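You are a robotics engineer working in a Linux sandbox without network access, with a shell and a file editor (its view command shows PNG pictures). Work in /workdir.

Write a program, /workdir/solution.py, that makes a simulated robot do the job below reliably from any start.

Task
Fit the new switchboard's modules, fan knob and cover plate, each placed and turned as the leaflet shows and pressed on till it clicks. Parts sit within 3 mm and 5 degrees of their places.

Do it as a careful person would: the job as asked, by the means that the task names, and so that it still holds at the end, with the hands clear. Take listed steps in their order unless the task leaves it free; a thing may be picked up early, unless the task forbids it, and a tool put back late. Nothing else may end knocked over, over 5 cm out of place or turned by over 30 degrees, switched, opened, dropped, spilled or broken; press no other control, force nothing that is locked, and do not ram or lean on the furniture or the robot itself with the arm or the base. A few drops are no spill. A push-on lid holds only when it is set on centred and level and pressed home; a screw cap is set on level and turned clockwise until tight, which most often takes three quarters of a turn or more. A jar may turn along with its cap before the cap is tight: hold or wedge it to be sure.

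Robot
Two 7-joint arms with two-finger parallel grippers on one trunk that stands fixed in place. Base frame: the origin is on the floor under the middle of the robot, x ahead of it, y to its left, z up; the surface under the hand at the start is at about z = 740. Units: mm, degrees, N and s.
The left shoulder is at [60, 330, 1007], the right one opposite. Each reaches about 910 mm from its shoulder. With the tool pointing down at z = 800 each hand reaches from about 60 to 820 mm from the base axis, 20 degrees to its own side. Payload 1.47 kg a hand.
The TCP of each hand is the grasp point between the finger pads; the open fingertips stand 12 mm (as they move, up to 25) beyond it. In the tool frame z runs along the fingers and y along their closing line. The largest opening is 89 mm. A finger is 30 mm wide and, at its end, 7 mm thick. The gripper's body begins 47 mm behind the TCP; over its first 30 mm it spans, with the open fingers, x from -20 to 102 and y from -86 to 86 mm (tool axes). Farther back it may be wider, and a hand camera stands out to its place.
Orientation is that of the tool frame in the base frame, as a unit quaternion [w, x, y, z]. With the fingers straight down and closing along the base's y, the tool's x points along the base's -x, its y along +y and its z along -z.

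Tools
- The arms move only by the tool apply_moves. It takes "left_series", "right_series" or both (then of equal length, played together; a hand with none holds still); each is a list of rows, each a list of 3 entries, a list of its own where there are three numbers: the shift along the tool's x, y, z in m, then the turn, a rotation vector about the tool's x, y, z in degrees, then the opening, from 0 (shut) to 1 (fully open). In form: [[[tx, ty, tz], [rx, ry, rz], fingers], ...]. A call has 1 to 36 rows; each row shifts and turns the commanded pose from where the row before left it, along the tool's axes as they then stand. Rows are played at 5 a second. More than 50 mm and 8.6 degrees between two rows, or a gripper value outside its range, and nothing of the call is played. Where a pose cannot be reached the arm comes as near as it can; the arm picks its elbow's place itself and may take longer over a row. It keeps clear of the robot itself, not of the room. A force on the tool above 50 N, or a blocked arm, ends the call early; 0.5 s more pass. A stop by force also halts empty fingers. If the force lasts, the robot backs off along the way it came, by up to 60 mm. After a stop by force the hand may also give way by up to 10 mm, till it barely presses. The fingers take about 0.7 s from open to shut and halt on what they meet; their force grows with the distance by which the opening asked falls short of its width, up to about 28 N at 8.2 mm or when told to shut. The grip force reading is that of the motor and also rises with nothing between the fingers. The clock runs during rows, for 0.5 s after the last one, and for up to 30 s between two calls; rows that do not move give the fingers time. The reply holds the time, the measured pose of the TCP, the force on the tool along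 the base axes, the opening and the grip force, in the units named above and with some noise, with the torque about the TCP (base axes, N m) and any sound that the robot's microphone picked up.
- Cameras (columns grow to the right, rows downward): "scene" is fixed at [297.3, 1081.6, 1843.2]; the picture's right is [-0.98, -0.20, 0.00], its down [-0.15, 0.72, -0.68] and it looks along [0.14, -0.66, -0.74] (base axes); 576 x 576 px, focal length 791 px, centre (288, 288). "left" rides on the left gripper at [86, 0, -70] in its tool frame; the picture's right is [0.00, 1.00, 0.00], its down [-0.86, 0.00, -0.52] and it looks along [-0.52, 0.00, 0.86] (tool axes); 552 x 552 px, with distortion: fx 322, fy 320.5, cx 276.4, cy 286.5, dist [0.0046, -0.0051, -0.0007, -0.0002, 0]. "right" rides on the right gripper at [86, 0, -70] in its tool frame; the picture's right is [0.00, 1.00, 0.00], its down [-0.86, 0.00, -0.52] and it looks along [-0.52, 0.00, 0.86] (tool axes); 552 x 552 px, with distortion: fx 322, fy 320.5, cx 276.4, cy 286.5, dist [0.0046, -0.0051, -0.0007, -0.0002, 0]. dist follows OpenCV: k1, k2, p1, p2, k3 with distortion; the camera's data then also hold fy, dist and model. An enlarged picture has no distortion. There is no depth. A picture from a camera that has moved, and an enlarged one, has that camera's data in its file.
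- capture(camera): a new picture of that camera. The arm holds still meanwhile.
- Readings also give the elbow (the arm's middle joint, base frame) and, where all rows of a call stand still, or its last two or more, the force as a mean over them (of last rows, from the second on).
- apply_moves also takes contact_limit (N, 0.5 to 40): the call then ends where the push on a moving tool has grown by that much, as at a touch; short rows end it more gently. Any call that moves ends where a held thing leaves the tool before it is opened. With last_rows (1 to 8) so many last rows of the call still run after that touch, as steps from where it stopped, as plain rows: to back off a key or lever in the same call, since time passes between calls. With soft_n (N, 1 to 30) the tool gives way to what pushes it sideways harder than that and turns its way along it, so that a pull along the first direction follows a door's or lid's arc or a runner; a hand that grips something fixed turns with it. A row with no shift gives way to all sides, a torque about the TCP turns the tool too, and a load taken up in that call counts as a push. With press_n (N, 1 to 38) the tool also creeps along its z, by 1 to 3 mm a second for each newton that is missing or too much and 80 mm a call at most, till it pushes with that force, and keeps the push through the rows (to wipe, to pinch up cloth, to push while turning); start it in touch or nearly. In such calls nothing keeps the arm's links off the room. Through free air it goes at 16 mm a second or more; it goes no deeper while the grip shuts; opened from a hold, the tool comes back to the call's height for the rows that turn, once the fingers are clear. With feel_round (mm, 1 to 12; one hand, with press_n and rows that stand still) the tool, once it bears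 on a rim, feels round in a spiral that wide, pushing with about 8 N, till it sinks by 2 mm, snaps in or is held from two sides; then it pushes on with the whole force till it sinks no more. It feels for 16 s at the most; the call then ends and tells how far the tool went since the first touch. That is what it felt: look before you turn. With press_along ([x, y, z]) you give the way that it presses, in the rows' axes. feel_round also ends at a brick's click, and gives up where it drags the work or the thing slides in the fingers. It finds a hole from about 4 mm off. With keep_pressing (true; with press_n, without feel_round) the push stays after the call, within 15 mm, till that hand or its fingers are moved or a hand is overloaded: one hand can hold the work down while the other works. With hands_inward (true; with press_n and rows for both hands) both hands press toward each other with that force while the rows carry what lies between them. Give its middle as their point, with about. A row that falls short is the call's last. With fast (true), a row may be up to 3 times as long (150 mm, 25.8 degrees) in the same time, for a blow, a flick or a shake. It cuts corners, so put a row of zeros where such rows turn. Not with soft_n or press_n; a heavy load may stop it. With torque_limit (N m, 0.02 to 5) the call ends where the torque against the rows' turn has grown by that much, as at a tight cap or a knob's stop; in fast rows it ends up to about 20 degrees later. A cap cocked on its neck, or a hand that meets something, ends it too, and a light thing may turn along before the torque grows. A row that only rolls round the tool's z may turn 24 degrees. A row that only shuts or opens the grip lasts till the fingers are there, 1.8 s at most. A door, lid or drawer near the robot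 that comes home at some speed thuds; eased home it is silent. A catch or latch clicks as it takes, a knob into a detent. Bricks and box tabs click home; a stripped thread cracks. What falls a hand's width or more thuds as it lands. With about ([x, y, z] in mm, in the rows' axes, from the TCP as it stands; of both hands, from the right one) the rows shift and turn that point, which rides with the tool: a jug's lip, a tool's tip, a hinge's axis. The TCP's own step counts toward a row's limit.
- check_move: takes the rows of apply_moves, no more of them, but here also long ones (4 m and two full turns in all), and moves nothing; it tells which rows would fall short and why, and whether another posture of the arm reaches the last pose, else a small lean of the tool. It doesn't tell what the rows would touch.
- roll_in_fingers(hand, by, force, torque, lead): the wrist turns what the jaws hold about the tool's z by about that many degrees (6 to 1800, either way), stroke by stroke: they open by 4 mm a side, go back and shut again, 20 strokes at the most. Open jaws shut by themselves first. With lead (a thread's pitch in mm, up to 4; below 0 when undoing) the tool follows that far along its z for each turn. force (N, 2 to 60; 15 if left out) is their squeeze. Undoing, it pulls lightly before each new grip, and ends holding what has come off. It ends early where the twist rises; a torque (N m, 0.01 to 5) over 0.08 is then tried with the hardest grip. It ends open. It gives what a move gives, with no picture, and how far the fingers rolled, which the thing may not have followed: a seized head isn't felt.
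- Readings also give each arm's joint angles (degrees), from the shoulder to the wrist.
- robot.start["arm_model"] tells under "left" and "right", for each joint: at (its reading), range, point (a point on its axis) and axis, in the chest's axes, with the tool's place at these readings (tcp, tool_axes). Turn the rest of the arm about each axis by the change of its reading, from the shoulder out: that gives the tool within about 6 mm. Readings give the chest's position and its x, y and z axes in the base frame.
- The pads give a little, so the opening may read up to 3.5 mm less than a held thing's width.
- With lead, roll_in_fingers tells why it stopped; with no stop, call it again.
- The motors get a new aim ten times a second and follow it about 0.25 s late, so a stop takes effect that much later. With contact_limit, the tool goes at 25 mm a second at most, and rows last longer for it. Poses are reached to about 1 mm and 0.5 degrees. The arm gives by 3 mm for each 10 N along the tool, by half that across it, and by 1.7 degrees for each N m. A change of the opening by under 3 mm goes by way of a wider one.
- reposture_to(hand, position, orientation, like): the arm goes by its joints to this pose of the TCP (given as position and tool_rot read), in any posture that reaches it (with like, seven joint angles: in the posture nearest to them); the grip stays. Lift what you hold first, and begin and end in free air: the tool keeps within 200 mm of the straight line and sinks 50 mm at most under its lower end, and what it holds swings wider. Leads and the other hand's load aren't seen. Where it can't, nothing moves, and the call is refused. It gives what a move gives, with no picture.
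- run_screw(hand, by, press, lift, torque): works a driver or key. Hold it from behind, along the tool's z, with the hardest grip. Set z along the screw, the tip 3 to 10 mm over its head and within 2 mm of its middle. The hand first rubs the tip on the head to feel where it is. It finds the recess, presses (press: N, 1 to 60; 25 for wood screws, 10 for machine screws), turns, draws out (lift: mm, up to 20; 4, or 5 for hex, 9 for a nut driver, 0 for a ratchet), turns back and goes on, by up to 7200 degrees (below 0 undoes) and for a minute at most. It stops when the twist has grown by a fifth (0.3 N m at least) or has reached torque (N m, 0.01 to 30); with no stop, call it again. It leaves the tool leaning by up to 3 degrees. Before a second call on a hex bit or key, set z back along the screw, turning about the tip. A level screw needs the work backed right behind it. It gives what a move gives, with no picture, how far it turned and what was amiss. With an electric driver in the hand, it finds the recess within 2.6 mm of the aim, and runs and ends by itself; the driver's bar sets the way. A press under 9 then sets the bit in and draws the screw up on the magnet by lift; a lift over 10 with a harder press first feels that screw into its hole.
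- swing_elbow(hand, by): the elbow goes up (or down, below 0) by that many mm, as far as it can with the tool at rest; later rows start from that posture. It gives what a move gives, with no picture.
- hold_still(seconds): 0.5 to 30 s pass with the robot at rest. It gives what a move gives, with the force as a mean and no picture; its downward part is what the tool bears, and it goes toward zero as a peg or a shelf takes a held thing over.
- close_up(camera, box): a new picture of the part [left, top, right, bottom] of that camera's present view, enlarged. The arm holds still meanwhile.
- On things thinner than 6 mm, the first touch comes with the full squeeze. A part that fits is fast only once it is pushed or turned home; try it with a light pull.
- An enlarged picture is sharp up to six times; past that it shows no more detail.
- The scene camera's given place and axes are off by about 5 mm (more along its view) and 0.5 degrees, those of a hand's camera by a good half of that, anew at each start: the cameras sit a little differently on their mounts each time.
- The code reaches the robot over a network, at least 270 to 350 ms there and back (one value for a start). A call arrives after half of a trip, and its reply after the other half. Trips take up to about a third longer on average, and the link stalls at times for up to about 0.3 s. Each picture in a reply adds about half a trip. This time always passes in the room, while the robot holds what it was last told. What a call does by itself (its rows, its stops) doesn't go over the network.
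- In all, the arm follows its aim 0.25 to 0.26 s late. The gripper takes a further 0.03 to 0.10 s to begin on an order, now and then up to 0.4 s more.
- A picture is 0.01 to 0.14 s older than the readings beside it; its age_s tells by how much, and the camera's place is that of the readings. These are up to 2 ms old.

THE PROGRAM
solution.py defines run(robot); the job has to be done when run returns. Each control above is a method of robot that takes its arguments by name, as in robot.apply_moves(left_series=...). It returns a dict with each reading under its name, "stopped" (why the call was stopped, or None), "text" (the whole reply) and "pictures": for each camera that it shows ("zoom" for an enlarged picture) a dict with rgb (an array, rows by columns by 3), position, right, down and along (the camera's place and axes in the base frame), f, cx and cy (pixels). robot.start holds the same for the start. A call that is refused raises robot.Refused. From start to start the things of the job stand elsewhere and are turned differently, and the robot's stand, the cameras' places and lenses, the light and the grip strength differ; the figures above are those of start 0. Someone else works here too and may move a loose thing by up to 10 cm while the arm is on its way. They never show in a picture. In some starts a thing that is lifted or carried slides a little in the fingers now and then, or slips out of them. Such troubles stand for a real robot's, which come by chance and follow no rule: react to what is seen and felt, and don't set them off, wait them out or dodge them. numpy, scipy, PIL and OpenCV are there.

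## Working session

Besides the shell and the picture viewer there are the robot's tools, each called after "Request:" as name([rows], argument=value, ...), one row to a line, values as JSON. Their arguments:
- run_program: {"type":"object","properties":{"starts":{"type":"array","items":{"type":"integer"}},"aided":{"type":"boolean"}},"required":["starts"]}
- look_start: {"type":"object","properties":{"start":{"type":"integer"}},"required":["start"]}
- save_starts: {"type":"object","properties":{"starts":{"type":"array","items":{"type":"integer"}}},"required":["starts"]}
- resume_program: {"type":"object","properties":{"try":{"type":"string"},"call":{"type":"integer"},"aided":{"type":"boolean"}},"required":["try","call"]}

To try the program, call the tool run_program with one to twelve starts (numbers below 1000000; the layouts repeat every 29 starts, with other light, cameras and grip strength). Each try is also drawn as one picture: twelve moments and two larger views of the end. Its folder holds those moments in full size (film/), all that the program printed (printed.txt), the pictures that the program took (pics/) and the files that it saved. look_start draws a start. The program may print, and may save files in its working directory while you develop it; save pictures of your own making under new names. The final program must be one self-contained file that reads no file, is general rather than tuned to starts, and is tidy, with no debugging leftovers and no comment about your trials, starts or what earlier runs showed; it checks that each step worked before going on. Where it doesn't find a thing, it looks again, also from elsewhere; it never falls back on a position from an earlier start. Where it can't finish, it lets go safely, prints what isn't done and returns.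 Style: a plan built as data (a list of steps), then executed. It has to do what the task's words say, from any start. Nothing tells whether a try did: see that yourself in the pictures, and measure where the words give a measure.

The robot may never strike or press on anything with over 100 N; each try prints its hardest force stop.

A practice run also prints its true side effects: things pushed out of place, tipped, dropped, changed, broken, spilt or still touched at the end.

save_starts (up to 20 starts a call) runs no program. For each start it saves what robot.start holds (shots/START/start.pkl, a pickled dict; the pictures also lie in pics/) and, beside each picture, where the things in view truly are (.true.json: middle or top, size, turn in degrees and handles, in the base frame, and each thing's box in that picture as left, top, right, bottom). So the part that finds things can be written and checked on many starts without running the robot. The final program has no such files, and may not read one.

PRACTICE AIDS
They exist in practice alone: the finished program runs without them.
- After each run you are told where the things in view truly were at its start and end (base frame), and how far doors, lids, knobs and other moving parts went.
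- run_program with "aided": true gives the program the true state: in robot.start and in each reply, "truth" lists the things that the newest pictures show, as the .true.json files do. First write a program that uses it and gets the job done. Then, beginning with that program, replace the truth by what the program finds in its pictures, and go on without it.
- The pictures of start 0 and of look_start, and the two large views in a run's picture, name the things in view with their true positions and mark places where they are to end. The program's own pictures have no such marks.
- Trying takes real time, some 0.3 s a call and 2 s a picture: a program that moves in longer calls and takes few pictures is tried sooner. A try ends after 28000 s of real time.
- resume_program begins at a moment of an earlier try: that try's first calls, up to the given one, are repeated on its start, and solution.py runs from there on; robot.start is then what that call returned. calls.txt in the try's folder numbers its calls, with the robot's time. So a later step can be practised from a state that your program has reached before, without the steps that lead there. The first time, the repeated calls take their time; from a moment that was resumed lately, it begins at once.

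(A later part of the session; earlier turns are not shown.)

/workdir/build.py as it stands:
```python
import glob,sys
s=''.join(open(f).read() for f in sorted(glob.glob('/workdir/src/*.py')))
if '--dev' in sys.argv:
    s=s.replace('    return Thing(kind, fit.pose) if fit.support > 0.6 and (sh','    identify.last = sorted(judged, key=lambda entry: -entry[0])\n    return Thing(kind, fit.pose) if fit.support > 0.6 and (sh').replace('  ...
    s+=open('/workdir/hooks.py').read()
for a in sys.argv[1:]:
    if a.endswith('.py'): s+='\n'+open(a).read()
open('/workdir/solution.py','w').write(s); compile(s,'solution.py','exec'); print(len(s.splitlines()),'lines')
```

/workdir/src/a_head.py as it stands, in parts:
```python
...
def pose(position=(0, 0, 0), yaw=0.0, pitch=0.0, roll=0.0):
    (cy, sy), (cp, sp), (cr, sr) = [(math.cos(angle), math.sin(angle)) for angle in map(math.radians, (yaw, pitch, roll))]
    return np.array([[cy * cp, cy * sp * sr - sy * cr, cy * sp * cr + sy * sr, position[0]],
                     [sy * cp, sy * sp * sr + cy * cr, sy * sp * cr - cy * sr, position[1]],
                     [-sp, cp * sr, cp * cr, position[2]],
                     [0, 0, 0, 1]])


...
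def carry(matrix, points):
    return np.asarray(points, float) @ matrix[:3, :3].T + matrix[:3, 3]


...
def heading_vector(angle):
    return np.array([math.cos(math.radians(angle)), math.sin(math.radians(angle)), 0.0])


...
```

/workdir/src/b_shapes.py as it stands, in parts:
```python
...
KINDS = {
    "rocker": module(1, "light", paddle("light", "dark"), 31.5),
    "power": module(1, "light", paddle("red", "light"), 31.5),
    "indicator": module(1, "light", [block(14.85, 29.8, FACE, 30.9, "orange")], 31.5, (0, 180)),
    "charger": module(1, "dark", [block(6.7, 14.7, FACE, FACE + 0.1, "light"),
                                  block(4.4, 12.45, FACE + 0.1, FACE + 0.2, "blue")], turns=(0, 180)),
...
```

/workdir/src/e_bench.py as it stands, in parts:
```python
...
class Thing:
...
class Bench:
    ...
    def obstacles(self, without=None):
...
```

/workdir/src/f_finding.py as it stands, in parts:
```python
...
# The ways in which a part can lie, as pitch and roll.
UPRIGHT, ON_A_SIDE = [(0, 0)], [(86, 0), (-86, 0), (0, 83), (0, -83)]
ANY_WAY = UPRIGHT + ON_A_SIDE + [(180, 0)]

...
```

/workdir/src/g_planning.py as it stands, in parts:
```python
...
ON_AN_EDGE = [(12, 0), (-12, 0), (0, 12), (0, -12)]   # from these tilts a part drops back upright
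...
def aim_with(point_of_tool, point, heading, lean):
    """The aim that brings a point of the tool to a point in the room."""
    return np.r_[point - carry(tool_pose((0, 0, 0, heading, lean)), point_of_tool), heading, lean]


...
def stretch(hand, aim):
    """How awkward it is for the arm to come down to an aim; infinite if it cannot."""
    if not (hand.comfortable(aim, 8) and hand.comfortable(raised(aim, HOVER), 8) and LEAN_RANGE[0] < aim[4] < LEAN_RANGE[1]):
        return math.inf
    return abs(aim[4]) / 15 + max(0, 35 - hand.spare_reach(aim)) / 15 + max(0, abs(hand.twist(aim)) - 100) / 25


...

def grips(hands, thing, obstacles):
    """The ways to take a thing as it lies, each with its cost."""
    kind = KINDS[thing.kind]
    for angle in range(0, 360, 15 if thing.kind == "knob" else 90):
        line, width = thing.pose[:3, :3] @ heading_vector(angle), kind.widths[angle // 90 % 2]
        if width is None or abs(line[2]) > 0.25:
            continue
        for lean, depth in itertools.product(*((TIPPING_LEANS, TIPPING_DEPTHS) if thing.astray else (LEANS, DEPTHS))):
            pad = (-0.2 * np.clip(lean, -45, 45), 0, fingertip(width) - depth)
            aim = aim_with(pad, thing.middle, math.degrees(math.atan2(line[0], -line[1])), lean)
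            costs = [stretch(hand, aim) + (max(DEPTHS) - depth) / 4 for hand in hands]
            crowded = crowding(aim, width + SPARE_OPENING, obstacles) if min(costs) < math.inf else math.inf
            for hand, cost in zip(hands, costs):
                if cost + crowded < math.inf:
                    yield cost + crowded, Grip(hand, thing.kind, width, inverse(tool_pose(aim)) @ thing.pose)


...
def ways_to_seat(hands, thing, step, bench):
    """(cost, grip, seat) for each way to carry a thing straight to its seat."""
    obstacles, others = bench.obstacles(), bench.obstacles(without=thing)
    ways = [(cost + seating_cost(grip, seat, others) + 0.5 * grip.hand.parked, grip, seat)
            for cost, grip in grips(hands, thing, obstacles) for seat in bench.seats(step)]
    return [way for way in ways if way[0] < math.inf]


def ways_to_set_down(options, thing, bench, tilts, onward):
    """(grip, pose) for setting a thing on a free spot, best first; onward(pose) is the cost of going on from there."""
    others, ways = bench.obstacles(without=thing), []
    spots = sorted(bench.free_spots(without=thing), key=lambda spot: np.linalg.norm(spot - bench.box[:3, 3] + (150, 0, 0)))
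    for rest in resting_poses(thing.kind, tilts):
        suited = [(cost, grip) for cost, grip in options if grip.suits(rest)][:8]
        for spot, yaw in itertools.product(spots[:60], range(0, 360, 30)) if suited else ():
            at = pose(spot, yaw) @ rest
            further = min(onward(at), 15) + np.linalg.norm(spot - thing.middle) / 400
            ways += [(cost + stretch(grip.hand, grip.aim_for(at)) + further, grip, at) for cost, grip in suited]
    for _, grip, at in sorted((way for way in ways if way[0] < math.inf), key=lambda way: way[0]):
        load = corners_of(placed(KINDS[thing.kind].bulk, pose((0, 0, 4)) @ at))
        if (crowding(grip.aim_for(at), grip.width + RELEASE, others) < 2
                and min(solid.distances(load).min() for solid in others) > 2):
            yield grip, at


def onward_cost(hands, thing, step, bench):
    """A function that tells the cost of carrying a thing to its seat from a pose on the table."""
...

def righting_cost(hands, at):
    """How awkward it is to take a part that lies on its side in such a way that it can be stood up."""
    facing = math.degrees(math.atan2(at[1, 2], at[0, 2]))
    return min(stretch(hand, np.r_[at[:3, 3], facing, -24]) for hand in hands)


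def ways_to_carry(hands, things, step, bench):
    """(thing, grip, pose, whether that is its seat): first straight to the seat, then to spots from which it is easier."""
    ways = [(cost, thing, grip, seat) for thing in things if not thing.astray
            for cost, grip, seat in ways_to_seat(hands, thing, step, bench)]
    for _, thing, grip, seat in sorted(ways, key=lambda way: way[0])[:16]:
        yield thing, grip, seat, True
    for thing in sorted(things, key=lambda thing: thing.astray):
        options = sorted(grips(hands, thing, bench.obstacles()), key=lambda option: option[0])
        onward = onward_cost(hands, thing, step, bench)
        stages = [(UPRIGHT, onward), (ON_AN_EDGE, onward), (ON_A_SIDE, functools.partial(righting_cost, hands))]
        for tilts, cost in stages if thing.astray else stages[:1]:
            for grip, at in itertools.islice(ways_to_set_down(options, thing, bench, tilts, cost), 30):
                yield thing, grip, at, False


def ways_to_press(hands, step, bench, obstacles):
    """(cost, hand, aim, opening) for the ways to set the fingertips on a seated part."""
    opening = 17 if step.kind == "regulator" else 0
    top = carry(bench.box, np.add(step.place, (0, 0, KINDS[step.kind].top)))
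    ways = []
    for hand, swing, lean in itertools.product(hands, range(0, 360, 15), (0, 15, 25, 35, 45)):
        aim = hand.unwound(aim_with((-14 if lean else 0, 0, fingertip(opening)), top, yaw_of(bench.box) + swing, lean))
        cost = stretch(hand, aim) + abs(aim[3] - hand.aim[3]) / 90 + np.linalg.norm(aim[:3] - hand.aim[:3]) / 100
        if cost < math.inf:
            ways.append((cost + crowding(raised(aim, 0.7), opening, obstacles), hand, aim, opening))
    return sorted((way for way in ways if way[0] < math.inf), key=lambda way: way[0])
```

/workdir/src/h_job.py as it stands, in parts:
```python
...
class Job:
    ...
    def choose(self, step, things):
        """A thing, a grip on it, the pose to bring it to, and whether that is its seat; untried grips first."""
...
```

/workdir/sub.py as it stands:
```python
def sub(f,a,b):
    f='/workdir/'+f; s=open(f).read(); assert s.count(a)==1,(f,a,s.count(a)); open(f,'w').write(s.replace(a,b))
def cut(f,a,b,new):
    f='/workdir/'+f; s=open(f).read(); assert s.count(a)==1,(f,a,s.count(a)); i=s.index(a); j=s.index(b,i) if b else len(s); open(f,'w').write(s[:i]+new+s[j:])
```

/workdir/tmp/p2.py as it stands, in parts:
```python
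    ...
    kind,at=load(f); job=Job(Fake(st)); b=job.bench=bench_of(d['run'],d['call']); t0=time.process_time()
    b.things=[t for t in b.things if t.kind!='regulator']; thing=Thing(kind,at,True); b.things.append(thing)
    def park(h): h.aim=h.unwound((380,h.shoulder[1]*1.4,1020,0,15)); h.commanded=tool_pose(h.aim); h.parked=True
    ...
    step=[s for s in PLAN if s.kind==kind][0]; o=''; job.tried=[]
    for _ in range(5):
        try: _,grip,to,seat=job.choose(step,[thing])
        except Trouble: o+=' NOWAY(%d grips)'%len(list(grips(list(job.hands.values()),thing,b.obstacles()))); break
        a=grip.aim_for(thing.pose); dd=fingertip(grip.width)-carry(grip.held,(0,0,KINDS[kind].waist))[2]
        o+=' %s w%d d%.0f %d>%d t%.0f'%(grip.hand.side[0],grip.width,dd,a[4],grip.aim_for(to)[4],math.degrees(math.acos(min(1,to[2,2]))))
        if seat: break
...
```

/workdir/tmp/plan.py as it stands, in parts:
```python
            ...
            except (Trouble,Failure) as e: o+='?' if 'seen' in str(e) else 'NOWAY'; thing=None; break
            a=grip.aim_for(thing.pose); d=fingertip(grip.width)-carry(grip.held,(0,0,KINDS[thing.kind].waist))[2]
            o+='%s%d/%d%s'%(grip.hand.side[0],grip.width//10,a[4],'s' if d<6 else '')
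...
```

```bash
cd /workdir; cat > tmp/ed.py <<'E'
from sub import *
f='src/g_planning.py'
cut(f,'def righting_cost(','def ways_to_press','''def righting_cost(hands, at):
    """How awkward it is to take a tipped part in such a way that it can be stood up."""
    facing = math.degrees(math.atan2(at[1, 2], at[0, 2]))
    return min(stretch(hand, np.r_[at[:3, 3], facing, -24]) for hand in hands) + 4 * (at[2, 2] < -0.5)


def ways_to_carry(hands, things, step, bench):
    """(thing, grip, pose, whether that is its seat): straight to the seat, else to a spot from which it is easier.

    The last resort is to move what stands close to the things out of the way.
    """
    ways = [(cost, thing, grip, seat) for thing in things if not thing.astray
            for cost, grip, seat in ways_to_seat(hands, thing, step, bench)]
    for _, thing, grip, seat in sorted(ways, key=lambda way: way[0])[:16]:
        yield thing, grip, seat, True
    gaps = {other: min(np.linalg.norm(other.middle - thing.middle) for thing in things) for other in bench.things}
    for thing in sorted((other for other in gaps if gaps[other] < 75), key=lambda other: (gaps[other], other.astray)):
        options = sorted(grips(hands, thing, bench.obstacles()), key=lambda option: option[0])
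        onward = onward_cost(hands, thing, step, bench) if thing in things else lambda at: 0
        stages = [(UPRIGHT, onward), (ON_AN_EDGE, onward), (ANY_WAY[1:], functools.partial(righting_cost, hands))]
        for tilts, cost in stages if thing.astray else stages[:1]:
            for grip, at in itertools.islice(ways_to_set_down(options, thing, bench, tilts, cost), 30):
                yield thing, grip, at, False


''')
sub(f,'''            at = pose(spot, yaw) @ rest
            further = min(onward(at), 15) + np.linalg.norm(spot - thing.middle) / 400
''','''            at, way = pose(spot, yaw) @ rest, np.linalg.norm(spot - thing.middle)
            further = min(onward(at), 15) + way / 400 + 3 * (way < 80)
''')
sub('tmp/p2.py','try: _,grip,to,seat=job.choose(step,[thing])','try: thing,grip,to,seat=job.choose(step,[T])')
sub('tmp/p2.py','thing=Thing(kind,at,True);','T=thing=Thing(kind,at,True);')
sub('tmp/p2.py',"o+=' %s w%d d%.0f %d>%d t%.0f'%(","o+=' '+thing.kind[:3]+' %s w%d d%.0f %d>%d t%.0f'%(")
sub('tmp/p2.py',"KINDS[kind].waist","KINDS[thing.kind].waist")
sub('tmp/p2.py',"range(5)","range(7)")
E
./py tmp/ed.py; export OMP_NUM_THREADS=1 OPENBLAS_NUM_THREADS=1; timeout 560 ./py tmp/plan.py 18 1 2 4 11 13 > tmp/plan.txt 2>&1 & timeout 560 ./py tmp/p2.py | grep -v " t[01] .* t[0-9]* .* t0 [0-9]*s" ; wait; cat tmp/plan.txt
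```

```text
start58 table rocker [ 673. -311.  753.] t82  roc r w44 d8 52>-29 t0 roc l w44 d8 0>0 t0 2s
start58 table socket [ 636. -213.  764.] t86  soc r w44 d8 52>-33 t0 soc r w44 d8 0>0 t0 2s
start58 table blank [ 514. -118.  759.] t93  bla r w44 d1 -30>62 t0 bla r w44 d8 0>0 t0 2s
start58 box charger [625.  89. 822.] t170  cha l w44 d1 -12>-2 t180 cha l w44 d1 0>0 t180 cha l w44 d1 0>0 t180 cha l w44 d1 0>0 t180 cha l w44 d1 0>0 t180 cha l w44 d1 0>0 t180 cha l w44 d1 0>0 t180 16s
start61 table rocker [ 819. -212.  772.] t180  roc r w44 d1 29>29 t180 roc r w44 d4 0>0 t180 roc r w44 d4 0>0 t180 roc r w44 d4 0>0 t180 roc r w21 d4 0>0 t180 roc r w44 d8 0>0 t0 roc r w44 d4 0>0 t180 18s
start61 table socket [ 609. -177.  764.] t83  soc r w44 d8 52>-31 t0 soc r w44 d8 0>0 t0 2s
start61 box power [617.   6. 804.] t85  pow r w44 d8 57>-28 t0 pow r w44 d8 0>0 t0 3s
start67 box charger [569. -66. 803.] t86  cha r w44 d8 56>-29 t0 cha l w44 d8 0>0 t0 2s
start72 box charger [658. -26. 803.] t87  cha r w44 d4 52>-35 t0 cha r w44 d8 0>0 t0 2s
start73 table socket [ 728. -252.  764.] t82  soc r w44 d4 52>-30 t0 soc l w44 d8 0>0 t0 2s
start73 box rocker [666.  48. 803.] t84  roc l w44 d1 0>-1 t86 roc l w44 d4 -11>62 t12 roc l w44 d8 0>0 t0 3s
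start80 table rocker [ 723. -261.  764.] t82  roc r w21 d4 -29>52 t0 roc l w44 d8 0>0 t0 3s
start80 table blank [ 502. -236.  753.] t86  bla r w44 d8 -24>61 t0 bla r w44 d8 0>0 t0 2s
start83 table rocker [ 646. -120.  753.] t84  roc r w44 d8 51>-31 t0 roc l w44 d8 12>12 t0 2s
18 [644. 161.] rock:l4/0 rock:l4/0 rock:l4/35 rock:r4/0>l4/0 regu:l4/12 sock:l4/0 indi:l4/0 powe:r4/52s>l4/0 blan:r4/0 char:r2/12>l4/0 knob:r2/12s>l2/0 cove:l2/0 14s
1 [696. 124.] rock:l4/0 rock:r2/34>l4/0 rock:r2/12>l4/0 rock:r4/0>l4/0 regu:r4/24>l4/-11 sock:r4/24 indi:l4/12 powe:r4/24 blan:l4/0 char:l4/0 knob:l2/12s cove:l2/0 12s
2 [683.  54.] rock:l4/24 rock:r4/45 rock:r4/34 rock:r4/0>l4/12 regu:r4/34 sock:r4/12 indi:r4/11 powe:l4/0 blan:r4/0 char:r2/24>r4/0 knob:r2/11s cove:l2/0 8s
4 [733. 103.] rock:r4/34 rock:r2/12>l4/12 rock:r2/45>l4/11 rock:r4/0>l4/12 regu:r4/12 sock:r4/0>l4/12 indi:r2/12>l4/11 powe:r4/0>l4/0 blan:r4/24 char:l4/0 knob:r2/12s cove:l2/11s 15s
11 [696. 118.] rock:l4/0 rock:l4/0 rock:r4/0>l4/0 rock:r4/45 regu:r4/35 sock:r4/24 indi:r4/45 powe:l4/0 blan:r4/12 char:l4/0 knob:r2/24s cove:l2/0 6s
13 [693.  14.] rock:l2/11 rock:r4/35 rock:r4/0>l4/24 rock:r4/0>l4/24 regu:r4/12s sock:r4/0 indi:r2/24s powe:r2/0 blan:r4/0 char:r4/0 knob:r2/24s>r2/11s cove:l2/0 11s
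```

```bash
cd /workdir; cat > tmp/ed.py <<'E'
from sub import *
f='src/g_planning.py'
sub(f,' for hand in hands) + 4 * (at[2, 2] < -0.5)',' for hand in hands)')
sub(f,'''        stages = [(UPRIGHT, onward), (ON_AN_EDGE, onward), (ANY_WAY[1:], functools.partial(righting_cost, hands))]
''','''        righting = functools.partial(righting_cost, hands)
        stages = [(UPRIGHT, onward), (ON_AN_EDGE, onward), (ON_A_SIDE, righting), (FACE_DOWN, righting)]
''')
sub('src/f_finding.py','''UPRIGHT, ON_A_SIDE = [(0, 0)], [(86, 0), (-86, 0), (0, 83), (0, -83)]
ANY_WAY = UPRIGHT + ON_A_SIDE + [(180, 0)]''','''UPRIGHT, ON_A_SIDE, FACE_DOWN = [(0, 0)], [(86, 0), (-86, 0), (0, 83), (0, -83)], [(180, 0)]
ANY_WAY = UPRIGHT + ON_A_SIDE + FACE_DOWN''')
cut(f,'def grips(','        for lean, depth in','''def grips(hands, thing, obstacles):
    """The ways to take a thing as it lies, each with its cost. One that lies face down is taken by its foot."""
    kind, face_down = KINDS[thing.kind], thing.pose[2, 2] < -0.5
    point = carry(thing.pose, (0, 0, 4.5)) if face_down else thing.middle
    for angle in range(0, 360, 15 if thing.kind == "knob" else 90):
        line = thing.pose[:3, :3] @ heading_vector(angle)
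        width = np.ptp(kind.bulk[0].corners @ heading_vector(angle)) if face_down else kind.widths[angle // 90 % 2]
        if width is None or abs(line[2]) > 0.25:
            continue
''')
sub(f,'aim = aim_with(pad, thing.middle,','aim = aim_with(pad, point,')
E
./py tmp/ed.py; cat >> tmp/p2.py <<'E'
E
export OMP_NUM_THREADS=1 OPENBLAS_NUM_THREADS=1; timeout 560 ./py tmp/p2.py | awk '$0 !~ /\] t[01] /'
```

```text
start58 table rocker [ 673. -311.  753.] t82  roc r w44 d8 52>-29 t0 roc l w44 d8 0>0 t0 2s
start58 table socket [ 636. -213.  764.] t86  soc r w44 d8 52>-33 t0 soc r w44 d8 0>0 t0 2s
start58 table blank [ 514. -118.  759.] t93  bla r w44 d1 -30>62 t0 bla r w44 d8 0>0 t0 2s
start58 box charger [625.  89. 822.] t170  cha l w18 d-4 62>-31 t83 cha l w21 d8 -24>58 t0 cha l w44 d8 0>0 t0 7s
start61 table rocker [ 819. -212.  772.] t180  roc r w38 d-12 14>14 t180 roc r w18 d-6 62>-35 t83 roc r w21 d8 -24>58 t0 roc l w21 d8 0>0 t0 10s
start61 table socket [ 609. -177.  764.] t83  soc r w44 d8 52>-31 t0 soc r w44 d8 0>0 t0 2s
start61 box power [617.   6. 804.] t85  pow r w44 d8 57>-28 t0 pow r w44 d8 0>0 t0 2s
start67 table rocker [ 623. -268.  754.] t86  roc r w44 d4 12>11 t0 roc r w44 d1 -11>62 t12 roc r w44 d8 0>0 t0 3s
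start67 box charger [569. -66. 803.] t86  cha r w44 d8 56>-29 t0 cha l w44 d8 0>0 t0 3s
start72 table socket [ 730. -295.  764.] t86  roc r w44 d8 0>0 t0 soc r w44 d8 57>-28 t0 soc r w44 d8 0>0 t0 4s
start72 box charger [658. -26. 803.] t87  cha r w44 d4 52>-35 t0 cha r w44 d8 0>0 t0 3s
start73 table socket [ 728. -252.  764.] t82  soc r w44 d4 52>-30 t0 soc l w44 d8 0>0 t0 1s
start73 table blank [ 658. -260.  753.] t84  cha r w21 d8 0>0 t0 bla r w44 d8 -12>60 t12 bla l w44 d8 0>0 t0 4s
start73 box rocker [666.  48. 803.] t84  roc l w44 d1 0>-1 t86 roc l w44 d4 -11>62 t12 roc l w44 d8 0>0 t0 3s
start80 table rocker [ 723. -261.  764.] t82  roc r w21 d4 -29>52 t0 roc l w44 d8 0>0 t0 2s
start80 table blank [ 502. -236.  753.] t86  bla r w44 d8 -24>61 t0 bla r w44 d8 0>0 t0 3s
start83 table rocker [ 646. -120.  753.] t84  roc r w44 d8 51>-31 t0 roc l w44 d8 12>12 t0 4s
start83 table blank [ 729. -318.  754.] t85  cha r w44 d8 0>0 t0 ind r w44 d8 0>0 t0 bla r w44 d8 0>0 t86 bla l w44 d4 -11>62 t12 bla l w21 d8 0>0 t0 7s
```

```bash
cd /workdir; python3 build.py --dev
```

```text
1715 lines
```

Request:
run_program(starts=[204,205,207,214,216,218,221,223,224,227,208,212], aided=true)

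```text
start 204: the program ran to its end; ended at 790 s after 399 calls; force stops 0; side effects: none; picture: runs/024_start204/film.png
truly, at the start (base frame, mm): grid box middle [696.0, 124.0, 767.0], turned -91.0 degrees; rocker module middle [856.0, -196.0, 756.0], turned -111.0 degrees; rocker module middle [772.0, -122.0, 760.0], turned 98.0 degrees; rocker module middle [676.0, -408.0, 756.0], turned -113.0 degrees; rocker module middle [534.0, 124.0, 756.0], turned 86.0 degrees; regulator module middle [820.0, -389.0, 760.0], turned 107.0 degrees; indicator module middle [593.0, -165.0, 760.0], turned 81.0 degrees; socket module middle [743.0, -240.0, 759.0], turned -120.0 degrees; power module middle [683.0, -109.0, 760.0], turned 179.0 degrees; charger module middle [498.0, -160.0, 755.0], turned 1.0 degrees; blank module middle [495.0, 12.0, 755.0], turned -76.0 degrees; fan knob middle [473.0, -71.0, 747.0], turned 121.0 degrees; cover plate middle [611.0, 429.0, 756.0], turned 33.0 degrees; module tray middle [665.0, -190.0, 745.0], turned -90.0 degrees
truly, at the end (base frame, mm): grid box middle [696.0, 124.0, 767.0], turned -91.0 degrees; rocker module middle [730.0, 135.0, 790.0], turned -91.0 degrees; rocker module middle [731.0, 157.0, 790.0], turned -91.0 degrees; rocker module middle [731.0, 112.0, 790.0], turned -91.0 degrees; rocker module middle [731.0, 180.0, 790.0], turned -90.0 degrees; regulator module middle [730.0, 79.0, 794.0], turned -91.0 degrees; indicator module middle [662.0, 181.0, 790.0], turned 89.0 degrees; socket module middle [662.0, 147.0, 789.0], turned -91.0 degrees; power module middle [661.0, 113.0, 790.0], turned -91.0 degrees; charger module middle [661.0, 91.0, 789.0], turned -91.0 degrees;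 blank module middle [661.0, 68.0, 789.0], turned -91.0 degrees; fan knob middle [730.0, 79.0, 811.0], turned -89.0 degrees; cover plate middle [696.0, 124.0, 798.0], turned -91.0 degrees; cover tray middle [651.0, 449.0, 746.0], turned -82.0 degrees
 heard: snap
396  784.0    move l stop to [695.6 124.6 817.9 -90.5   0. ] off [ 0.5 -0.   8.9  0.1 -0.1] F [0.4 0.6 0. ] gap 0.0 heard: snap 
All parts are fitted.
...................................................................................................
...................................................................................................
...................................................................................................
...................................................................................................
...................................................................................................
...................................................................................................
...................................................................................................
...................................................................................................
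...................................................................................................
...................................................................................................
...................................................................................................
...................................................................................................
...................................................................................................
...................................................................................................
...................................................................................................
...................................................................................................
...................................................................................................
...................................................................................................
...................................................................................................
...................................................................................................
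...................................................................................................
...................................................................................................
...................................................................................................
real 1301 s, cpu 100 s, 60 pictures

start 205: the program ran to its end; ended at 762 s after 417 calls; force stops 0; side effects: none; picture: runs/024_start205/film.png
truly, at the start (base frame, mm): grid box middle [683.0, 54.0, 767.0], turned -89.0 degrees; rocker module middle [771.0, -259.0, 760.0], turned -155.0 degrees; rocker module middle [629.0, -428.0, 756.0], turned -176.0 degrees; rocker module middle [566.0, -197.0, 760.0], turned 33.0 degrees; rocker module middle [698.0, -141.0, 760.0], turned -19.0 degrees; regulator module middle [841.0, -260.0, 760.0], turned 133.0 degrees; indicator module middle [600.0, -338.0, 760.0], turned 65.0 degrees; socket module middle [723.0, -428.0, 755.0], turned -108.0 degrees; power module middle [527.0, -44.0, 756.0], turned 81.0 degrees; charger module middle [822.0, -197.0, 755.0], turned 91.0 degrees; blank module middle [484.0, -238.0, 755.0], turned 67.0 degrees; fan knob middle [480.0, -111.0, 747.0], turned -93.0 degrees; cover plate middle [626.0, 370.0, 756.0], turned -168.0 degrees; module tray middle [665.0, -240.0, 745.0], turned -90.0 degrees
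truly, at the end (base frame, mm): grid box middle [683.0, 54.0, 767.0], turned -89.0 degrees; rocker module middle [718.0, 66.0, 790.0], turned -89.0 degrees; rocker module middle [717.0, 88.0, 790.0], turned -89.0 degrees; rocker module middle [718.0, 43.0, 790.0], turned -88.0 degrees; rocker module middle [717.0, 111.0, 790.0], turned -88.0 degrees; regulator module middle [719.0, 10.0, 794.0], turned -89.0 degrees; indicator module middle [648.0, 109.0, 790.0], turned 91.0 degrees; socket module middle [648.0, 76.0, 789.0], turned -88.0 degrees; power module middle [649.0, 42.0, 790.0], turned -88.0 degrees; charger module middle [650.0, 19.0, 789.0], turned 91.0 degrees; blank module middle [651.0, -3.0, 789.0], turned 91.0 degrees; fan knob middle [719.0, 10.0, 811.0], turned -90.0 degrees; cover plate middle [684.0, 52.0, 804.0], turned 92.0 degrees; cover tray middle [686.0, 392.0, 746.0], turned -89.0 degrees
ver.
Trying again: there is no way to carry the cover.
Trying again: there is no way to carry the cover.
Stopped: the cover could not be fitted.
Not fitted: cover.
...................................................................................................
...................................................................................................
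...................................................................................................
...................................................................................................
...................................................................................................
...................................................................................................
...................................................................................................
...................................................................................................
...................................................................................................
...................................................................................................
...................................................................................................
...................................................................................................
...................................................................................................
...................................................................................................
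...................................................................................................
...................................................................................................
...................................................................................................
...................................................................................................
...................................................................................................
...................................................................................................
...................................................................................................
...................................................................................................
...................................................................................................
real 1335 s, cpu 113 s, 66 pictures

start 207: the program ran to its end; ended at 1336 s after 711 calls; force stops 0; side effects: none; picture: runs/024_start207/film.png
truly, at the start (base frame, mm): grid box middle [733.0, 103.0, 767.0], turned -175.0 degrees; rocker module middle [726.0, -69.0, 756.0], turned -12.0 degrees; rocker module middle [889.0, -282.0, 756.0], turned 126.0 degrees; rocker module middle [607.0, -152.0, 760.0], turned 25.0 degrees; rocker module middle [775.0, -253.0, 760.0], turned -178.0 degrees; regulator module middle [757.0, -328.0, 764.0], turned -83.0 degrees; indicator module middle [772.0, -424.0, 756.0], turned 55.0 degrees; socket module middle [682.0, -468.0, 755.0], turned -75.0 degrees; power module middle [741.0, -155.0, 760.0], turned -78.0 degrees; charger module middle [531.0, -198.0, 755.0], turned 169.0 degrees; blank module middle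 [565.0, -439.0, 755.0], turned -85.0 degrees; fan knob middle [538.0, -297.0, 747.0], turned 17.0 degrees; cover plate middle [675.0, 444.0, 756.0], turned 93.0 degrees
truly, at the end (base frame, mm): grid box middle [734.0, 102.0, 767.0], turned -176.0 degrees; rocker module middle [748.0, 69.0, 790.0], turned -176.0 degrees; rocker module middle [726.0, 67.0, 790.0], turned -176.0 degrees; rocker module middle [771.0, 70.0, 790.0], turned -176.0 degrees; rocker module middle [793.0, 73.0, 790.0], turned -176.0 degrees; regulator module middle [692.0, 64.0, 794.0], turned -176.0 degrees; indicator module middle [788.0, 141.0, 790.0], turned -176.0 degrees; socket module middle [754.0, 138.0, 789.0], turned -176.0 degrees; power module middle [741.0, -155.0, 760.0], turned -78.0 degrees; charger module middle [531.0, -198.0, 755.0], turned 169.0 degrees; blank module middle [565.0, -439.0, 755.0], turned -85.0 degrees; fan knob middle [538.0, -297.0, 747.0], turned 17.0 degrees; cover plate middle [675.0, 444.0, 756.0], turned 93.0 degrees; cover tray middle [694.0, 384.0, 746.0], turned -109.0 degrees
1335.3    unwound left [ -7. -39. -15. 145.  -6.  59. -18.]
Stopped: the indicator could not be fitted.
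Not fitted: indicator, power, blank, charger, knob, cover.
...................................................................................................
...................................................................................................
...................................................................................................
...................................................................................................
...................................................................................................
...................................................................................................
...................................................................................................
...................................................................................................
...................................................................................................
...................................................................................................
...................................................................................................
...................................................................................................
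...................................................................................................
...................................................................................................
...................................................................................................
...................................................................................................
...................................................................................................
...................................................................................................
...................................................................................................
...................................................................................................
...................................................................................................
...................................................................................................
...................................................................................................
real 2071 s, cpu 105 s, 126 pictures

start 214: the program ran to its end; ended at 678 s after 358 calls; force stops 0; side effects: none; picture: runs/024_start214/film.png
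truly, at the start (base frame, mm): grid box middle [696.0, 119.0, 767.0], turned -92.0 degrees; rocker module middle [700.0, -378.0, 756.0], turned -55.0 degrees; rocker module middle [524.0, -32.0, 756.0], turned -93.0 degrees; rocker module middle [739.0, -273.0, 760.0], turned 110.0 degrees; rocker module middle [605.0, -85.0, 760.0], turned 172.0 degrees; regulator module middle [586.0, -251.0, 764.0], turned -122.0 degrees; indicator module middle [841.0, -165.0, 756.0], turned -128.0 degrees; socket module middle [792.0, -393.0, 755.0], turned -43.0 degrees; power module middle [477.0, -208.0, 756.0], turned -73.0 degrees; charger module middle [492.0, 123.0, 755.0], turned 142.0 degrees; blank module middle [499.0, -368.0, 755.0], turned -78.0 degrees; fan knob middle [737.0, -118.0, 751.0], turned -152.0 degrees; cover plate middle [714.0, 513.0, 756.0], turned -165.0 degrees; module tray middle [665.0, -190.0, 745.0], turned -90.0 degrees
truly, at the end (base frame, mm): grid box middle [696.0, 119.0, 767.0], turned -92.0 degrees; rocker module middle [731.0, 129.0, 790.0], turned -92.0 degrees; rocker module middle [732.0, 174.0, 790.0], turned -91.0 degrees; rocker module middle [730.0, 106.0, 790.0], turned -92.0 degrees; rocker module middle [732.0, 151.0, 790.0], turned -91.0 degrees; regulator module middle [729.0, 73.0, 794.0], turned -92.0 degrees; indicator module middle [664.0, 176.0, 790.0], turned -91.0 degrees; socket module middle [662.0, 142.0, 789.0], turned -92.0 degrees; power module middle [662.0, 108.0, 790.0], turned -92.0 degrees; charger module middle [661.0, 86.0, 789.0], turned 88.0 degrees; blank module middle [660.0, 63.0, 789.0], turned -92.0 degrees; fan knob middle [729.0, 73.0, 811.0], turned -91.0 degrees; cover plate middle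 [696.0, 119.0, 798.0], turned 88.0 degrees; cover tray middle [681.0, 429.0, 746.0], turned -91.0 degrees
eard: snap
355  672.2    move l stop to [696.1 119.2 817.4 -91.7   0. ] off [ 1.2 -1.5  9.1 -0.   0. ] F [-0.1  0.6  1.1] gap 0.1 heard: snap 
All parts are fitted.
...................................................................................................
...................................................................................................
...................................................................................................
...................................................................................................
...................................................................................................
...................................................................................................
...................................................................................................
...................................................................................................
...................................................................................................
...................................................................................................
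...................................................................................................
...................................................................................................
...................................................................................................
...................................................................................................
...................................................................................................
...................................................................................................
...................................................................................................
...................................................................................................
...................................................................................................
...................................................................................................
...................................................................................................
...................................................................................................
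...................................................................................................
real 1142 s, cpu 79 s, 53 pictures

start 216: the program ran to its end; ended at 731 s after 374 calls; force stops 0; side effects: none; picture: runs/024_start216/film.png
truly, at the start (base frame, mm): grid box middle [693.0, 14.0, 767.0], turned -88.0 degrees; rocker module middle [509.0, -124.0, 756.0], turned -117.0 degrees; rocker module middle [613.0, -478.0, 756.0], turned 19.0 degrees; rocker module middle [483.0, -285.0, 756.0], turned 53.0 degrees; rocker module middle [724.0, -379.0, 760.0], turned 36.0 degrees; regulator module middle [688.0, -210.0, 764.0], turned -82.0 degrees; indicator module middle [835.0, -340.0, 756.0], turned 112.0 degrees; socket module middle [595.0, -318.0, 759.0], turned 154.0 degrees; power module middle [528.0, -28.0, 756.0], turned 20.0 degrees; charger module middle [733.0, -317.0, 759.0], turned 0.0 degrees; blank module middle [500.0, -438.0, 755.0], turned -146.0 degrees; fan knob middle [842.0, -254.0, 747.0], turned 45.0 degrees; cover plate middle [597.0, 356.0, 756.0], turned -173.0 degrees; module tray middle [665.0, -290.0, 745.0], turned -90.0 degrees
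truly, at the end (base frame, mm): grid box middle [693.0, 14.0, 767.0], turned -88.0 degrees; rocker module middle [725.0, 72.0, 790.0], turned -88.0 degrees; rocker module middle [727.0, 27.0, 790.0], turned -88.0 degrees; rocker module middle [726.0, 49.0, 790.0], turned -88.0 degrees; rocker module middle [728.0, 4.0, 790.0], turned -88.0 degrees; regulator module middle [729.0, -29.0, 794.0], turned -88.0 degrees; indicator module middle [657.0, 69.0, 790.0], turned 92.0 degrees; socket module middle [657.0, 35.0, 789.0], turned -88.0 degrees; power module middle [659.0, 2.0, 790.0], turned -88.0 degrees; charger module middle [660.0, -21.0, 789.0], turned 92.0 degrees; blank module middle [661.0, -43.0, 789.0], turned -88.0 degrees; fan knob middle [729.0, -29.0, 811.0], turned -90.0 degrees; cover plate middle [693.0, 14.0, 798.0], turned 92.0 degrees; cover tray middle [625.0, 328.0, 746.0], turned -91.0 degrees; module tray middle [665.0, -290.0, 745.0], turned -90.0 degrees
0.0 heard: snap 
373  729.4    wound left [-50. -40.  19. 144.  23.  63. -42.]
374  731.3    unwound left [ -8. -39. -15. 145.  -5.  59. -18.]
All parts are fitted.
...................................................................................................
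...................................................................................................
...................................................................................................
...................................................................................................
...................................................................................................
...................................................................................................
...................................................................................................
...................................................................................................
...................................................................................................
...................................................................................................
...................................................................................................
...................................................................................................
...................................................................................................
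...................................................................................................
...................................................................................................
...................................................................................................
...................................................................................................
...................................................................................................
...................................................................................................
...................................................................................................
...................................................................................................
...................................................................................................
...................................................................................................
real 1241 s, cpu 84 s, 52 pictures

start 218: the program ran to its end; ended at 710 s after 370 calls; force stops 0; side effects: none; picture: runs/024_start218/film.png
truly, at the start (base frame, mm): grid box middle [690.0, 71.0, 767.0], turned -88.0 degrees; rocker module middle [486.0, -179.0, 756.0], turned -53.0 degrees; rocker module middle [508.0, -443.0, 756.0], turned 13.0 degrees; rocker module middle [526.0, -6.0, 756.0], turned 44.0 degrees; rocker module middle [608.0, -435.0, 756.0], turned -58.0 degrees; regulator module middle [837.0, -229.0, 760.0], turned -122.0 degrees; indicator module middle [772.0, -253.0, 760.0], turned -11.0 degrees; socket module middle [486.0, -315.0, 755.0], turned -60.0 degrees; power module middle [698.0, -148.0, 760.0], turned 31.0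 degrees; charger module middle [695.0, -308.0, 759.0], turned 56.0 degrees; blank module middle [745.0, -438.0, 755.0], turned -159.0 degrees; fan knob middle [861.0, -400.0, 747.0], turned -70.0 degrees; cover plate middle [588.0, 432.0, 756.0], turned 38.0 degrees; cover tray middle [637.0, 400.0, 746.0], turned -82.0 degrees
truly, at the end (base frame, mm): grid box middle [691.0, 71.0, 767.0], turned -88.0 degrees; rocker module middle [724.0, 105.0, 790.0], turned -88.0 degrees; rocker module middle [726.0, 60.0, 790.0], turned -88.0 degrees; rocker module middle [723.0, 128.0, 790.0], turned -88.0 degrees; rocker module middle [725.0, 83.0, 790.0], turned -89.0 degrees; regulator module middle [726.0, 27.0, 794.0], turned -88.0 degrees; indicator module middle [655.0, 126.0, 790.0], turned 92.0 degrees; socket module middle [655.0, 92.0, 789.0], turned -88.0 degrees; power module middle [656.0, 58.0, 790.0], turned -88.0 degrees; charger module middle [657.0, 36.0, 789.0], turned 92.0 degrees; blank module middle [658.0, 13.0, 789.0], turned -88.0 degrees; fan knob middle [726.0, 27.0, 811.0], turned -88.0 degrees; cover plate middle [691.0, 71.0, 798.0], turned -88.0 degrees; cover tray middle [637.0, 400.0, 746.0], turned -82.0 degrees
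eard: snap
367  703.5    move l stop to [690.3  71.  817.4 -88.1   0. ] off [-0.4 -0.9  9.1 -0.1  0. ] F [-0.7  0.2  1. ] gap 0.2 heard: snap 
All parts are fitted.
...................................................................................................
...................................................................................................
...................................................................................................
...................................................................................................
...................................................................................................
...................................................................................................
...................................................................................................
...................................................................................................
...................................................................................................
...................................................................................................
...................................................................................................
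...................................................................................................
...................................................................................................
...................................................................................................
...................................................................................................
...................................................................................................
...................................................................................................
...................................................................................................
...................................................................................................
...................................................................................................
...................................................................................................
...................................................................................................
...................................................................................................
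real 1236 s, cpu 79 s, 57 pictures

start 221: the program ran to its end; ended at 167 s after 92 calls; force stops 0; side effects: none; picture: runs/024_start221/film.png
truly, at the start (base frame, mm): grid box middle [644.0, 161.0, 767.0], turned -90.0 degrees; rocker module middle [524.0, -361.0, 756.0], turned -43.0 degrees; rocker module middle [685.0, -181.0, 760.0], turned 15.0 degrees; rocker module middle [532.0, -178.0, 760.0], turned 152.0 degrees; rocker module middle [460.0, 36.0, 756.0], turned -16.0 degrees; regulator module middle [704.0, -74.0, 764.0], turned -47.0 degrees; indicator module middle [416.0, -67.0, 756.0], turned -169.0 degrees; socket module middle [547.0, -48.0, 759.0], turned -173.0 degrees; power module middle [782.0, -269.0, 751.0], turned -167.0 degrees; charger module middle [789.0, -138.0, 755.0], turned 104.0 degrees; blank module middle [738.0, -347.0, 755.0], turned -139.0 degrees; fan knob middle [810.0, -216.0, 747.0], turned 96.0 degrees; cover plate middle [533.0, 541.0, 756.0], turned 28.0 degrees; cover tray middle [569.0, 517.0, 746.0], turned -65.0 degrees
truly, at the end (base frame, mm): grid box middle [644.0, 161.0, 767.0], turned -90.0 degrees; rocker module middle [524.0, -361.0, 756.0], turned -43.0 degrees; rocker module middle [685.0, -181.0, 760.0], turned 15.0 degrees; rocker module middle [532.0, -178.0, 760.0], turned 152.0 degrees; rocker module middle [460.0, 36.0, 756.0], turned -16.0 degrees; regulator module middle [704.0, -74.0, 764.0], turned -47.0 degrees; indicator module middle [416.0, -67.0, 756.0], turned -169.0 degrees; socket module middle [547.0, -48.0, 759.0], turned -173.0 degrees; power module middle [782.0, -269.0, 751.0], turned -167.0 degrees; charger module middle [789.0, -138.0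, 755.0], turned 104.0 degrees; blank module middle [738.0, -347.0, 755.0], turned -139.0 degrees; fan knob middle [810.0, -216.0, 747.0], turned 96.0 degrees; cover plate middle [533.0, 541.0, 756.0], turned 28.0 degrees; module tray middle [615.0, -140.0, 745.0], turned -90.0 degrees; cover tray middle [569.0, 517.0, 746.0], turned -65.0 degrees; switchboard leaflet middle [925.0, 131.0, 873.0], turned -89.0 degrees
 r.kind,_pp(f.pose),'%s w%d sh%.2f sup%.2f'%(kd,w,sh,f.support),_tr(kd,f.pose))
              ^^^^^^^^^^^^^
AttributeError: 'function' object has no attribute 'last'
...................................................................................................
...................................................................................................
...................................................................................................
...................................................................................................
...................................................................................................
...................................................................................................
...................................................................................................
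...................................................................................................
...................................................................................................
...................................................................................................
...................................................................................................
...................................................................................................
...................................................................................................
...................................................................................................
...................................................................................................
...................................................................................................
...................................................................................................
...................................................................................................
...................................................................................................
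...................................................................................................
...................................................................................................
...................................................................................................
...................................................................................................
real 351 s, cpu 51 s, 38 pictures

start 223: the program ran to its end; ended at 748 s after 375 calls; force stops 0; side effects: none; picture: runs/024_start223/film.png
truly, at the start (base frame, mm): grid box middle [683.0, 118.0, 767.0], turned -2.0 degrees; rocker module middle [679.0, -57.0, 756.0], turned -134.0 degrees; rocker module middle [486.0, -348.0, 756.0], turned 94.0 degrees; rocker module middle [489.0, -146.0, 756.0], turned 55.0 degrees; rocker module middle [594.0, -36.0, 756.0], turned -20.0 degrees; regulator module middle [619.0, -150.0, 764.0], turned 163.0 degrees; indicator module middle [847.0, -416.0, 756.0], turned 128.0 degrees; socket module middle [723.0, -268.0, 759.0], turned 65.0 degrees; power module middle [838.0, -252.0, 756.0], turned 144.0 degrees; charger module middle [710.0, -157.0, 759.0], turned -23.0 degrees; blank module middle [721.0, -426.0, 755.0], turned 154.0 degrees; fan knob middle [519.0, -17.0, 747.0], turned 7.0 degrees; cover plate middle [595.0, 446.0, 756.0], turned 151.0 degrees; cover tray middle [646.0, 397.0, 746.0], turned -97.0 degrees
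truly, at the end (base frame, mm): grid box middle [683.0, 118.0, 767.0], turned -2.0 degrees; rocker module middle [695.0, 152.0, 790.0], turned -2.0 degrees; rocker module middle [673.0, 152.0, 790.0], turned -2.0 degrees; rocker module middle [650.0, 153.0, 790.0], turned -2.0 degrees; rocker module middle [628.0, 154.0, 790.0], turned -2.0 degrees; regulator module middle [729.0, 151.0, 794.0], turned -2.0 degrees; indicator module middle [626.0, 84.0, 790.0], turned 178.0 degrees; socket module middle [659.0, 84.0, 789.0], turned -2.0 degrees; power module middle [693.0, 83.0, 790.0], turned -2.0 degrees; charger module middle [716.0, 83.0, 789.0], turned -2.0 degrees; blank module middle [738.0, 82.0, 789.0], turned 178.0 degrees; fan knob middle [729.0, 151.0, 811.0], turned 2.0 degrees; cover plate middle [683.0, 118.0, 798.0], turned 179.0 degrees; cover tray middle [646.0, 397.0, 746.0], turned -97.0 degrees
eard: snap
372  743.4    move l stop to [682.4 117.7 817.8  -1.7   0. ] off [ 0.1  0.   8.8 -0.1 -0.1] F [-1.1  0.5  0.8] gap 0.0 heard: snap 
All parts are fitted.
...................................................................................................
...................................................................................................
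...................................................................................................
...................................................................................................
...................................................................................................
...................................................................................................
...................................................................................................
...................................................................................................
...................................................................................................
...................................................................................................
...................................................................................................
...................................................................................................
...................................................................................................
...................................................................................................
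...................................................................................................
...................................................................................................
...................................................................................................
...................................................................................................
...................................................................................................
...................................................................................................
...................................................................................................
...................................................................................................
...................................................................................................
real 1246 s, cpu 94 s, 57 pictures

start 224: the program ran to its end; ended at 815 s after 400 calls; force stops 0; side effects: none; picture: runs/024_start224/film.png
truly, at the start (base frame, mm): grid box middle [693.0, 12.0, 767.0], turned -90.0 degrees; rocker module middle [472.0, 23.0, 756.0], turned -155.0 degrees; rocker module middle [643.0, -449.0, 756.0], turned 53.0 degrees; rocker module middle [484.0, -142.0, 756.0], turned 29.0 degrees; rocker module middle [703.0, -289.0, 760.0], turned -69.0 degrees; regulator module middle [552.0, -478.0, 760.0], turned -15.0 degrees; indicator module middle [469.0, -239.0, 756.0], turned -156.0 degrees; socket module middle [845.0, -251.0, 755.0], turned 123.0 degrees; power module middle [607.0, -327.0, 760.0], turned 104.0 degrees; charger module middle [600.0, -233.0, 759.0], turned -21.0 degrees; blank module middle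 [552.0, -311.0, 759.0], turned 162.0 degrees; fan knob middle [781.0, -354.0, 751.0], turned 106.0 degrees; cover plate middle [647.0, 393.0, 756.0], turned 177.0 degrees; module tray middle [665.0, -290.0, 745.0], turned -90.0 degrees; cover tray middle [636.0, 365.0, 746.0], turned -77.0 degrees
truly, at the end (base frame, mm): grid box middle [693.0, 12.0, 767.0], turned -90.0 degrees; rocker module middle [728.0, 68.0, 790.0], turned -90.0 degrees; rocker module middle [728.0, 0.0, 790.0], turned -91.0 degrees; rocker module middle [728.0, 45.0, 790.0], turned -90.0 degrees; rocker module middle [728.0, 23.0, 790.0], turned -90.0 degrees; regulator module middle [727.0, -34.0, 794.0], turned -90.0 degrees; indicator module middle [659.0, 68.0, 790.0], turned 90.0 degrees; socket module middle [659.0, 34.0, 789.0], turned -91.0 degrees; power module middle [659.0, 1.0, 790.0], turned -90.0 degrees; charger module middle [659.0, -22.0, 789.0], turned 89.0 degrees; blank module middle [659.0, -44.0, 789.0], turned -90.0 degrees; fan knob middle [727.0, -34.0, 811.0], turned -103.0 degrees; cover plate middle [693.0, 12.0, 798.0], turned -91.0 degrees; cover tray middle [636.0, 365.0, 746.0], turned -77.0 degrees; module tray middle [665.0, -290.0, 745.0], turned -90.0 degrees
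ard: snap
397  808.1    move l stop to [695.4  11.5 820.5  -0.5  25. ] off [ 0.3 -0.2 10.1  0.2  0.1] F [-0.3 -0.2  0.1] gap 0.0 heard: snap 
All parts are fitted.
...................................................................................................
...................................................................................................
...................................................................................................
...................................................................................................
...................................................................................................
...................................................................................................
...................................................................................................
...................................................................................................
...................................................................................................
...................................................................................................
...................................................................................................
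...................................................................................................
...................................................................................................
...................................................................................................
...................................................................................................
...................................................................................................
...................................................................................................
...................................................................................................
...................................................................................................
...................................................................................................
...................................................................................................
...................................................................................................
...................................................................................................
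real 1369 s, cpu 100 s, 64 pictures

start 227: the program ran to its end; ended at 663 s after 360 calls; force stops 0; side effects: none; picture: runs/024_start227/film.png
truly, at the start (base frame, mm): grid box middle [692.0, 5.0, 767.0], turned -88.0 degrees; rocker module middle [853.0, -450.0, 756.0], turned 11.0 degrees; rocker module middle [727.0, -322.0, 760.0], turned -176.0 degrees; rocker module middle [591.0, -258.0, 760.0], turned -127.0 degrees; rocker module middle [766.0, -224.0, 760.0], turned 91.0 degrees; regulator module middle [524.0, 45.0, 760.0], turned 151.0 degrees; indicator module middle [482.0, -85.0, 756.0], turned 118.0 degrees; socket module middle [488.0, -387.0, 755.0], turned -177.0 degrees; power module middle [631.0, -374.0, 760.0], turned 165.0 degrees; charger module middle [459.0, -13.0, 755.0], turned -2.0 degrees; blank module middle [483.0, -473.0, 755.0], turned 130.0 degrees; fan knob middle [569.0, -467.0, 747.0], turned -13.0 degrees; cover plate middle [631.0, 289.0, 756.0], turned 31.0 degrees
truly, at the end (base frame, mm): grid box middle [692.0, 5.0, 767.0], turned -88.0 degrees; rocker module middle [726.0, -5.0, 790.0], turned -88.0 degrees; rocker module middle [725.0, 40.0, 790.0], turned -88.0 degrees; rocker module middle [725.0, 62.0, 790.0], turned -88.0 degrees; rocker module middle [726.0, 17.0, 790.0], turned -88.0 degrees; regulator module middle [728.0, -39.0, 794.0], turned -88.0 degrees; indicator module middle [656.0, 60.0, 790.0], turned 92.0 degrees; socket module middle [656.0, 26.0, 790.0], turned -88.0 degrees; power module middle [658.0, -8.0, 790.0], turned -88.0 degrees; charger module middle [459.0, -13.0, 755.0], turned -2.0 degrees; blank module middle [483.0, -473.0, 755.0],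 turned 130.0 degrees; fan knob middle [569.0, -467.0, 747.0], turned -13.0 degrees; cover plate middle [631.0, 289.0, 756.0], turned 31.0 degrees; module tray middle [665.0, -290.0, 745.0], turned -90.0 degrees; switchboard leaflet middle [983.0, 24.0, 873.0], turned -76.0 degrees; cover tray middle [671.0, 341.0, 746.0], turned -77.0 degrees
r.kind,_pp(f.pose),'%s w%d sh%.2f sup%.2f'%(kd,w,sh,f.support),_tr(kd,f.pose))
              ^^^^^^^^^^^^^
AttributeError: 'function' object has no attribute 'last'
...................................................................................................
...................................................................................................
...................................................................................................
...................................................................................................
...................................................................................................
...................................................................................................
...................................................................................................
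...................................................................................................
...................................................................................................
...................................................................................................
...................................................................................................
...................................................................................................
...................................................................................................
...................................................................................................
...................................................................................................
...................................................................................................
...................................................................................................
...................................................................................................
...................................................................................................
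...................................................................................................
...................................................................................................
...................................................................................................
...................................................................................................
real 1191 s, cpu 96 s, 64 pictures

start 208: the program ran to its end; ended at 733 s after 400 calls; force stops 0; side effects: none; picture: runs/024_start208/film.png
truly, at the start (base frame, mm): grid box middle [631.0, 125.0, 767.0], turned -91.0 degrees; rocker module middle [532.0, -214.0, 760.0], turned -47.0 degrees; rocker module middle [574.0, -127.0, 760.0], turned 29.0 degrees; rocker module middle [565.0, -382.0, 756.0], turned -87.0 degrees; rocker module middle [668.0, -139.0, 760.0], turned -72.0 degrees; regulator module middle [790.0, -189.0, 760.0], turned 60.0 degrees; indicator module middle [436.0, -265.0, 756.0], turned -14.0 degrees; socket module middle [675.0, -384.0, 755.0], turned 150.0 degrees; power module middle [468.0, 106.0, 756.0], turned -19.0 degrees; charger module middle [437.0, -199.0, 755.0], turned -117.0 degrees; blank module middle [472.0, -47.0, 755.0], turned 125.0 degrees; fan knob middle [453.0, -374.0, 747.0], turned -100.0 degrees; cover plate middle [626.0, 494.0, 756.0], turned -66.0 degrees; module tray middle [615.0, -190.0, 745.0], turned -90.0 degrees
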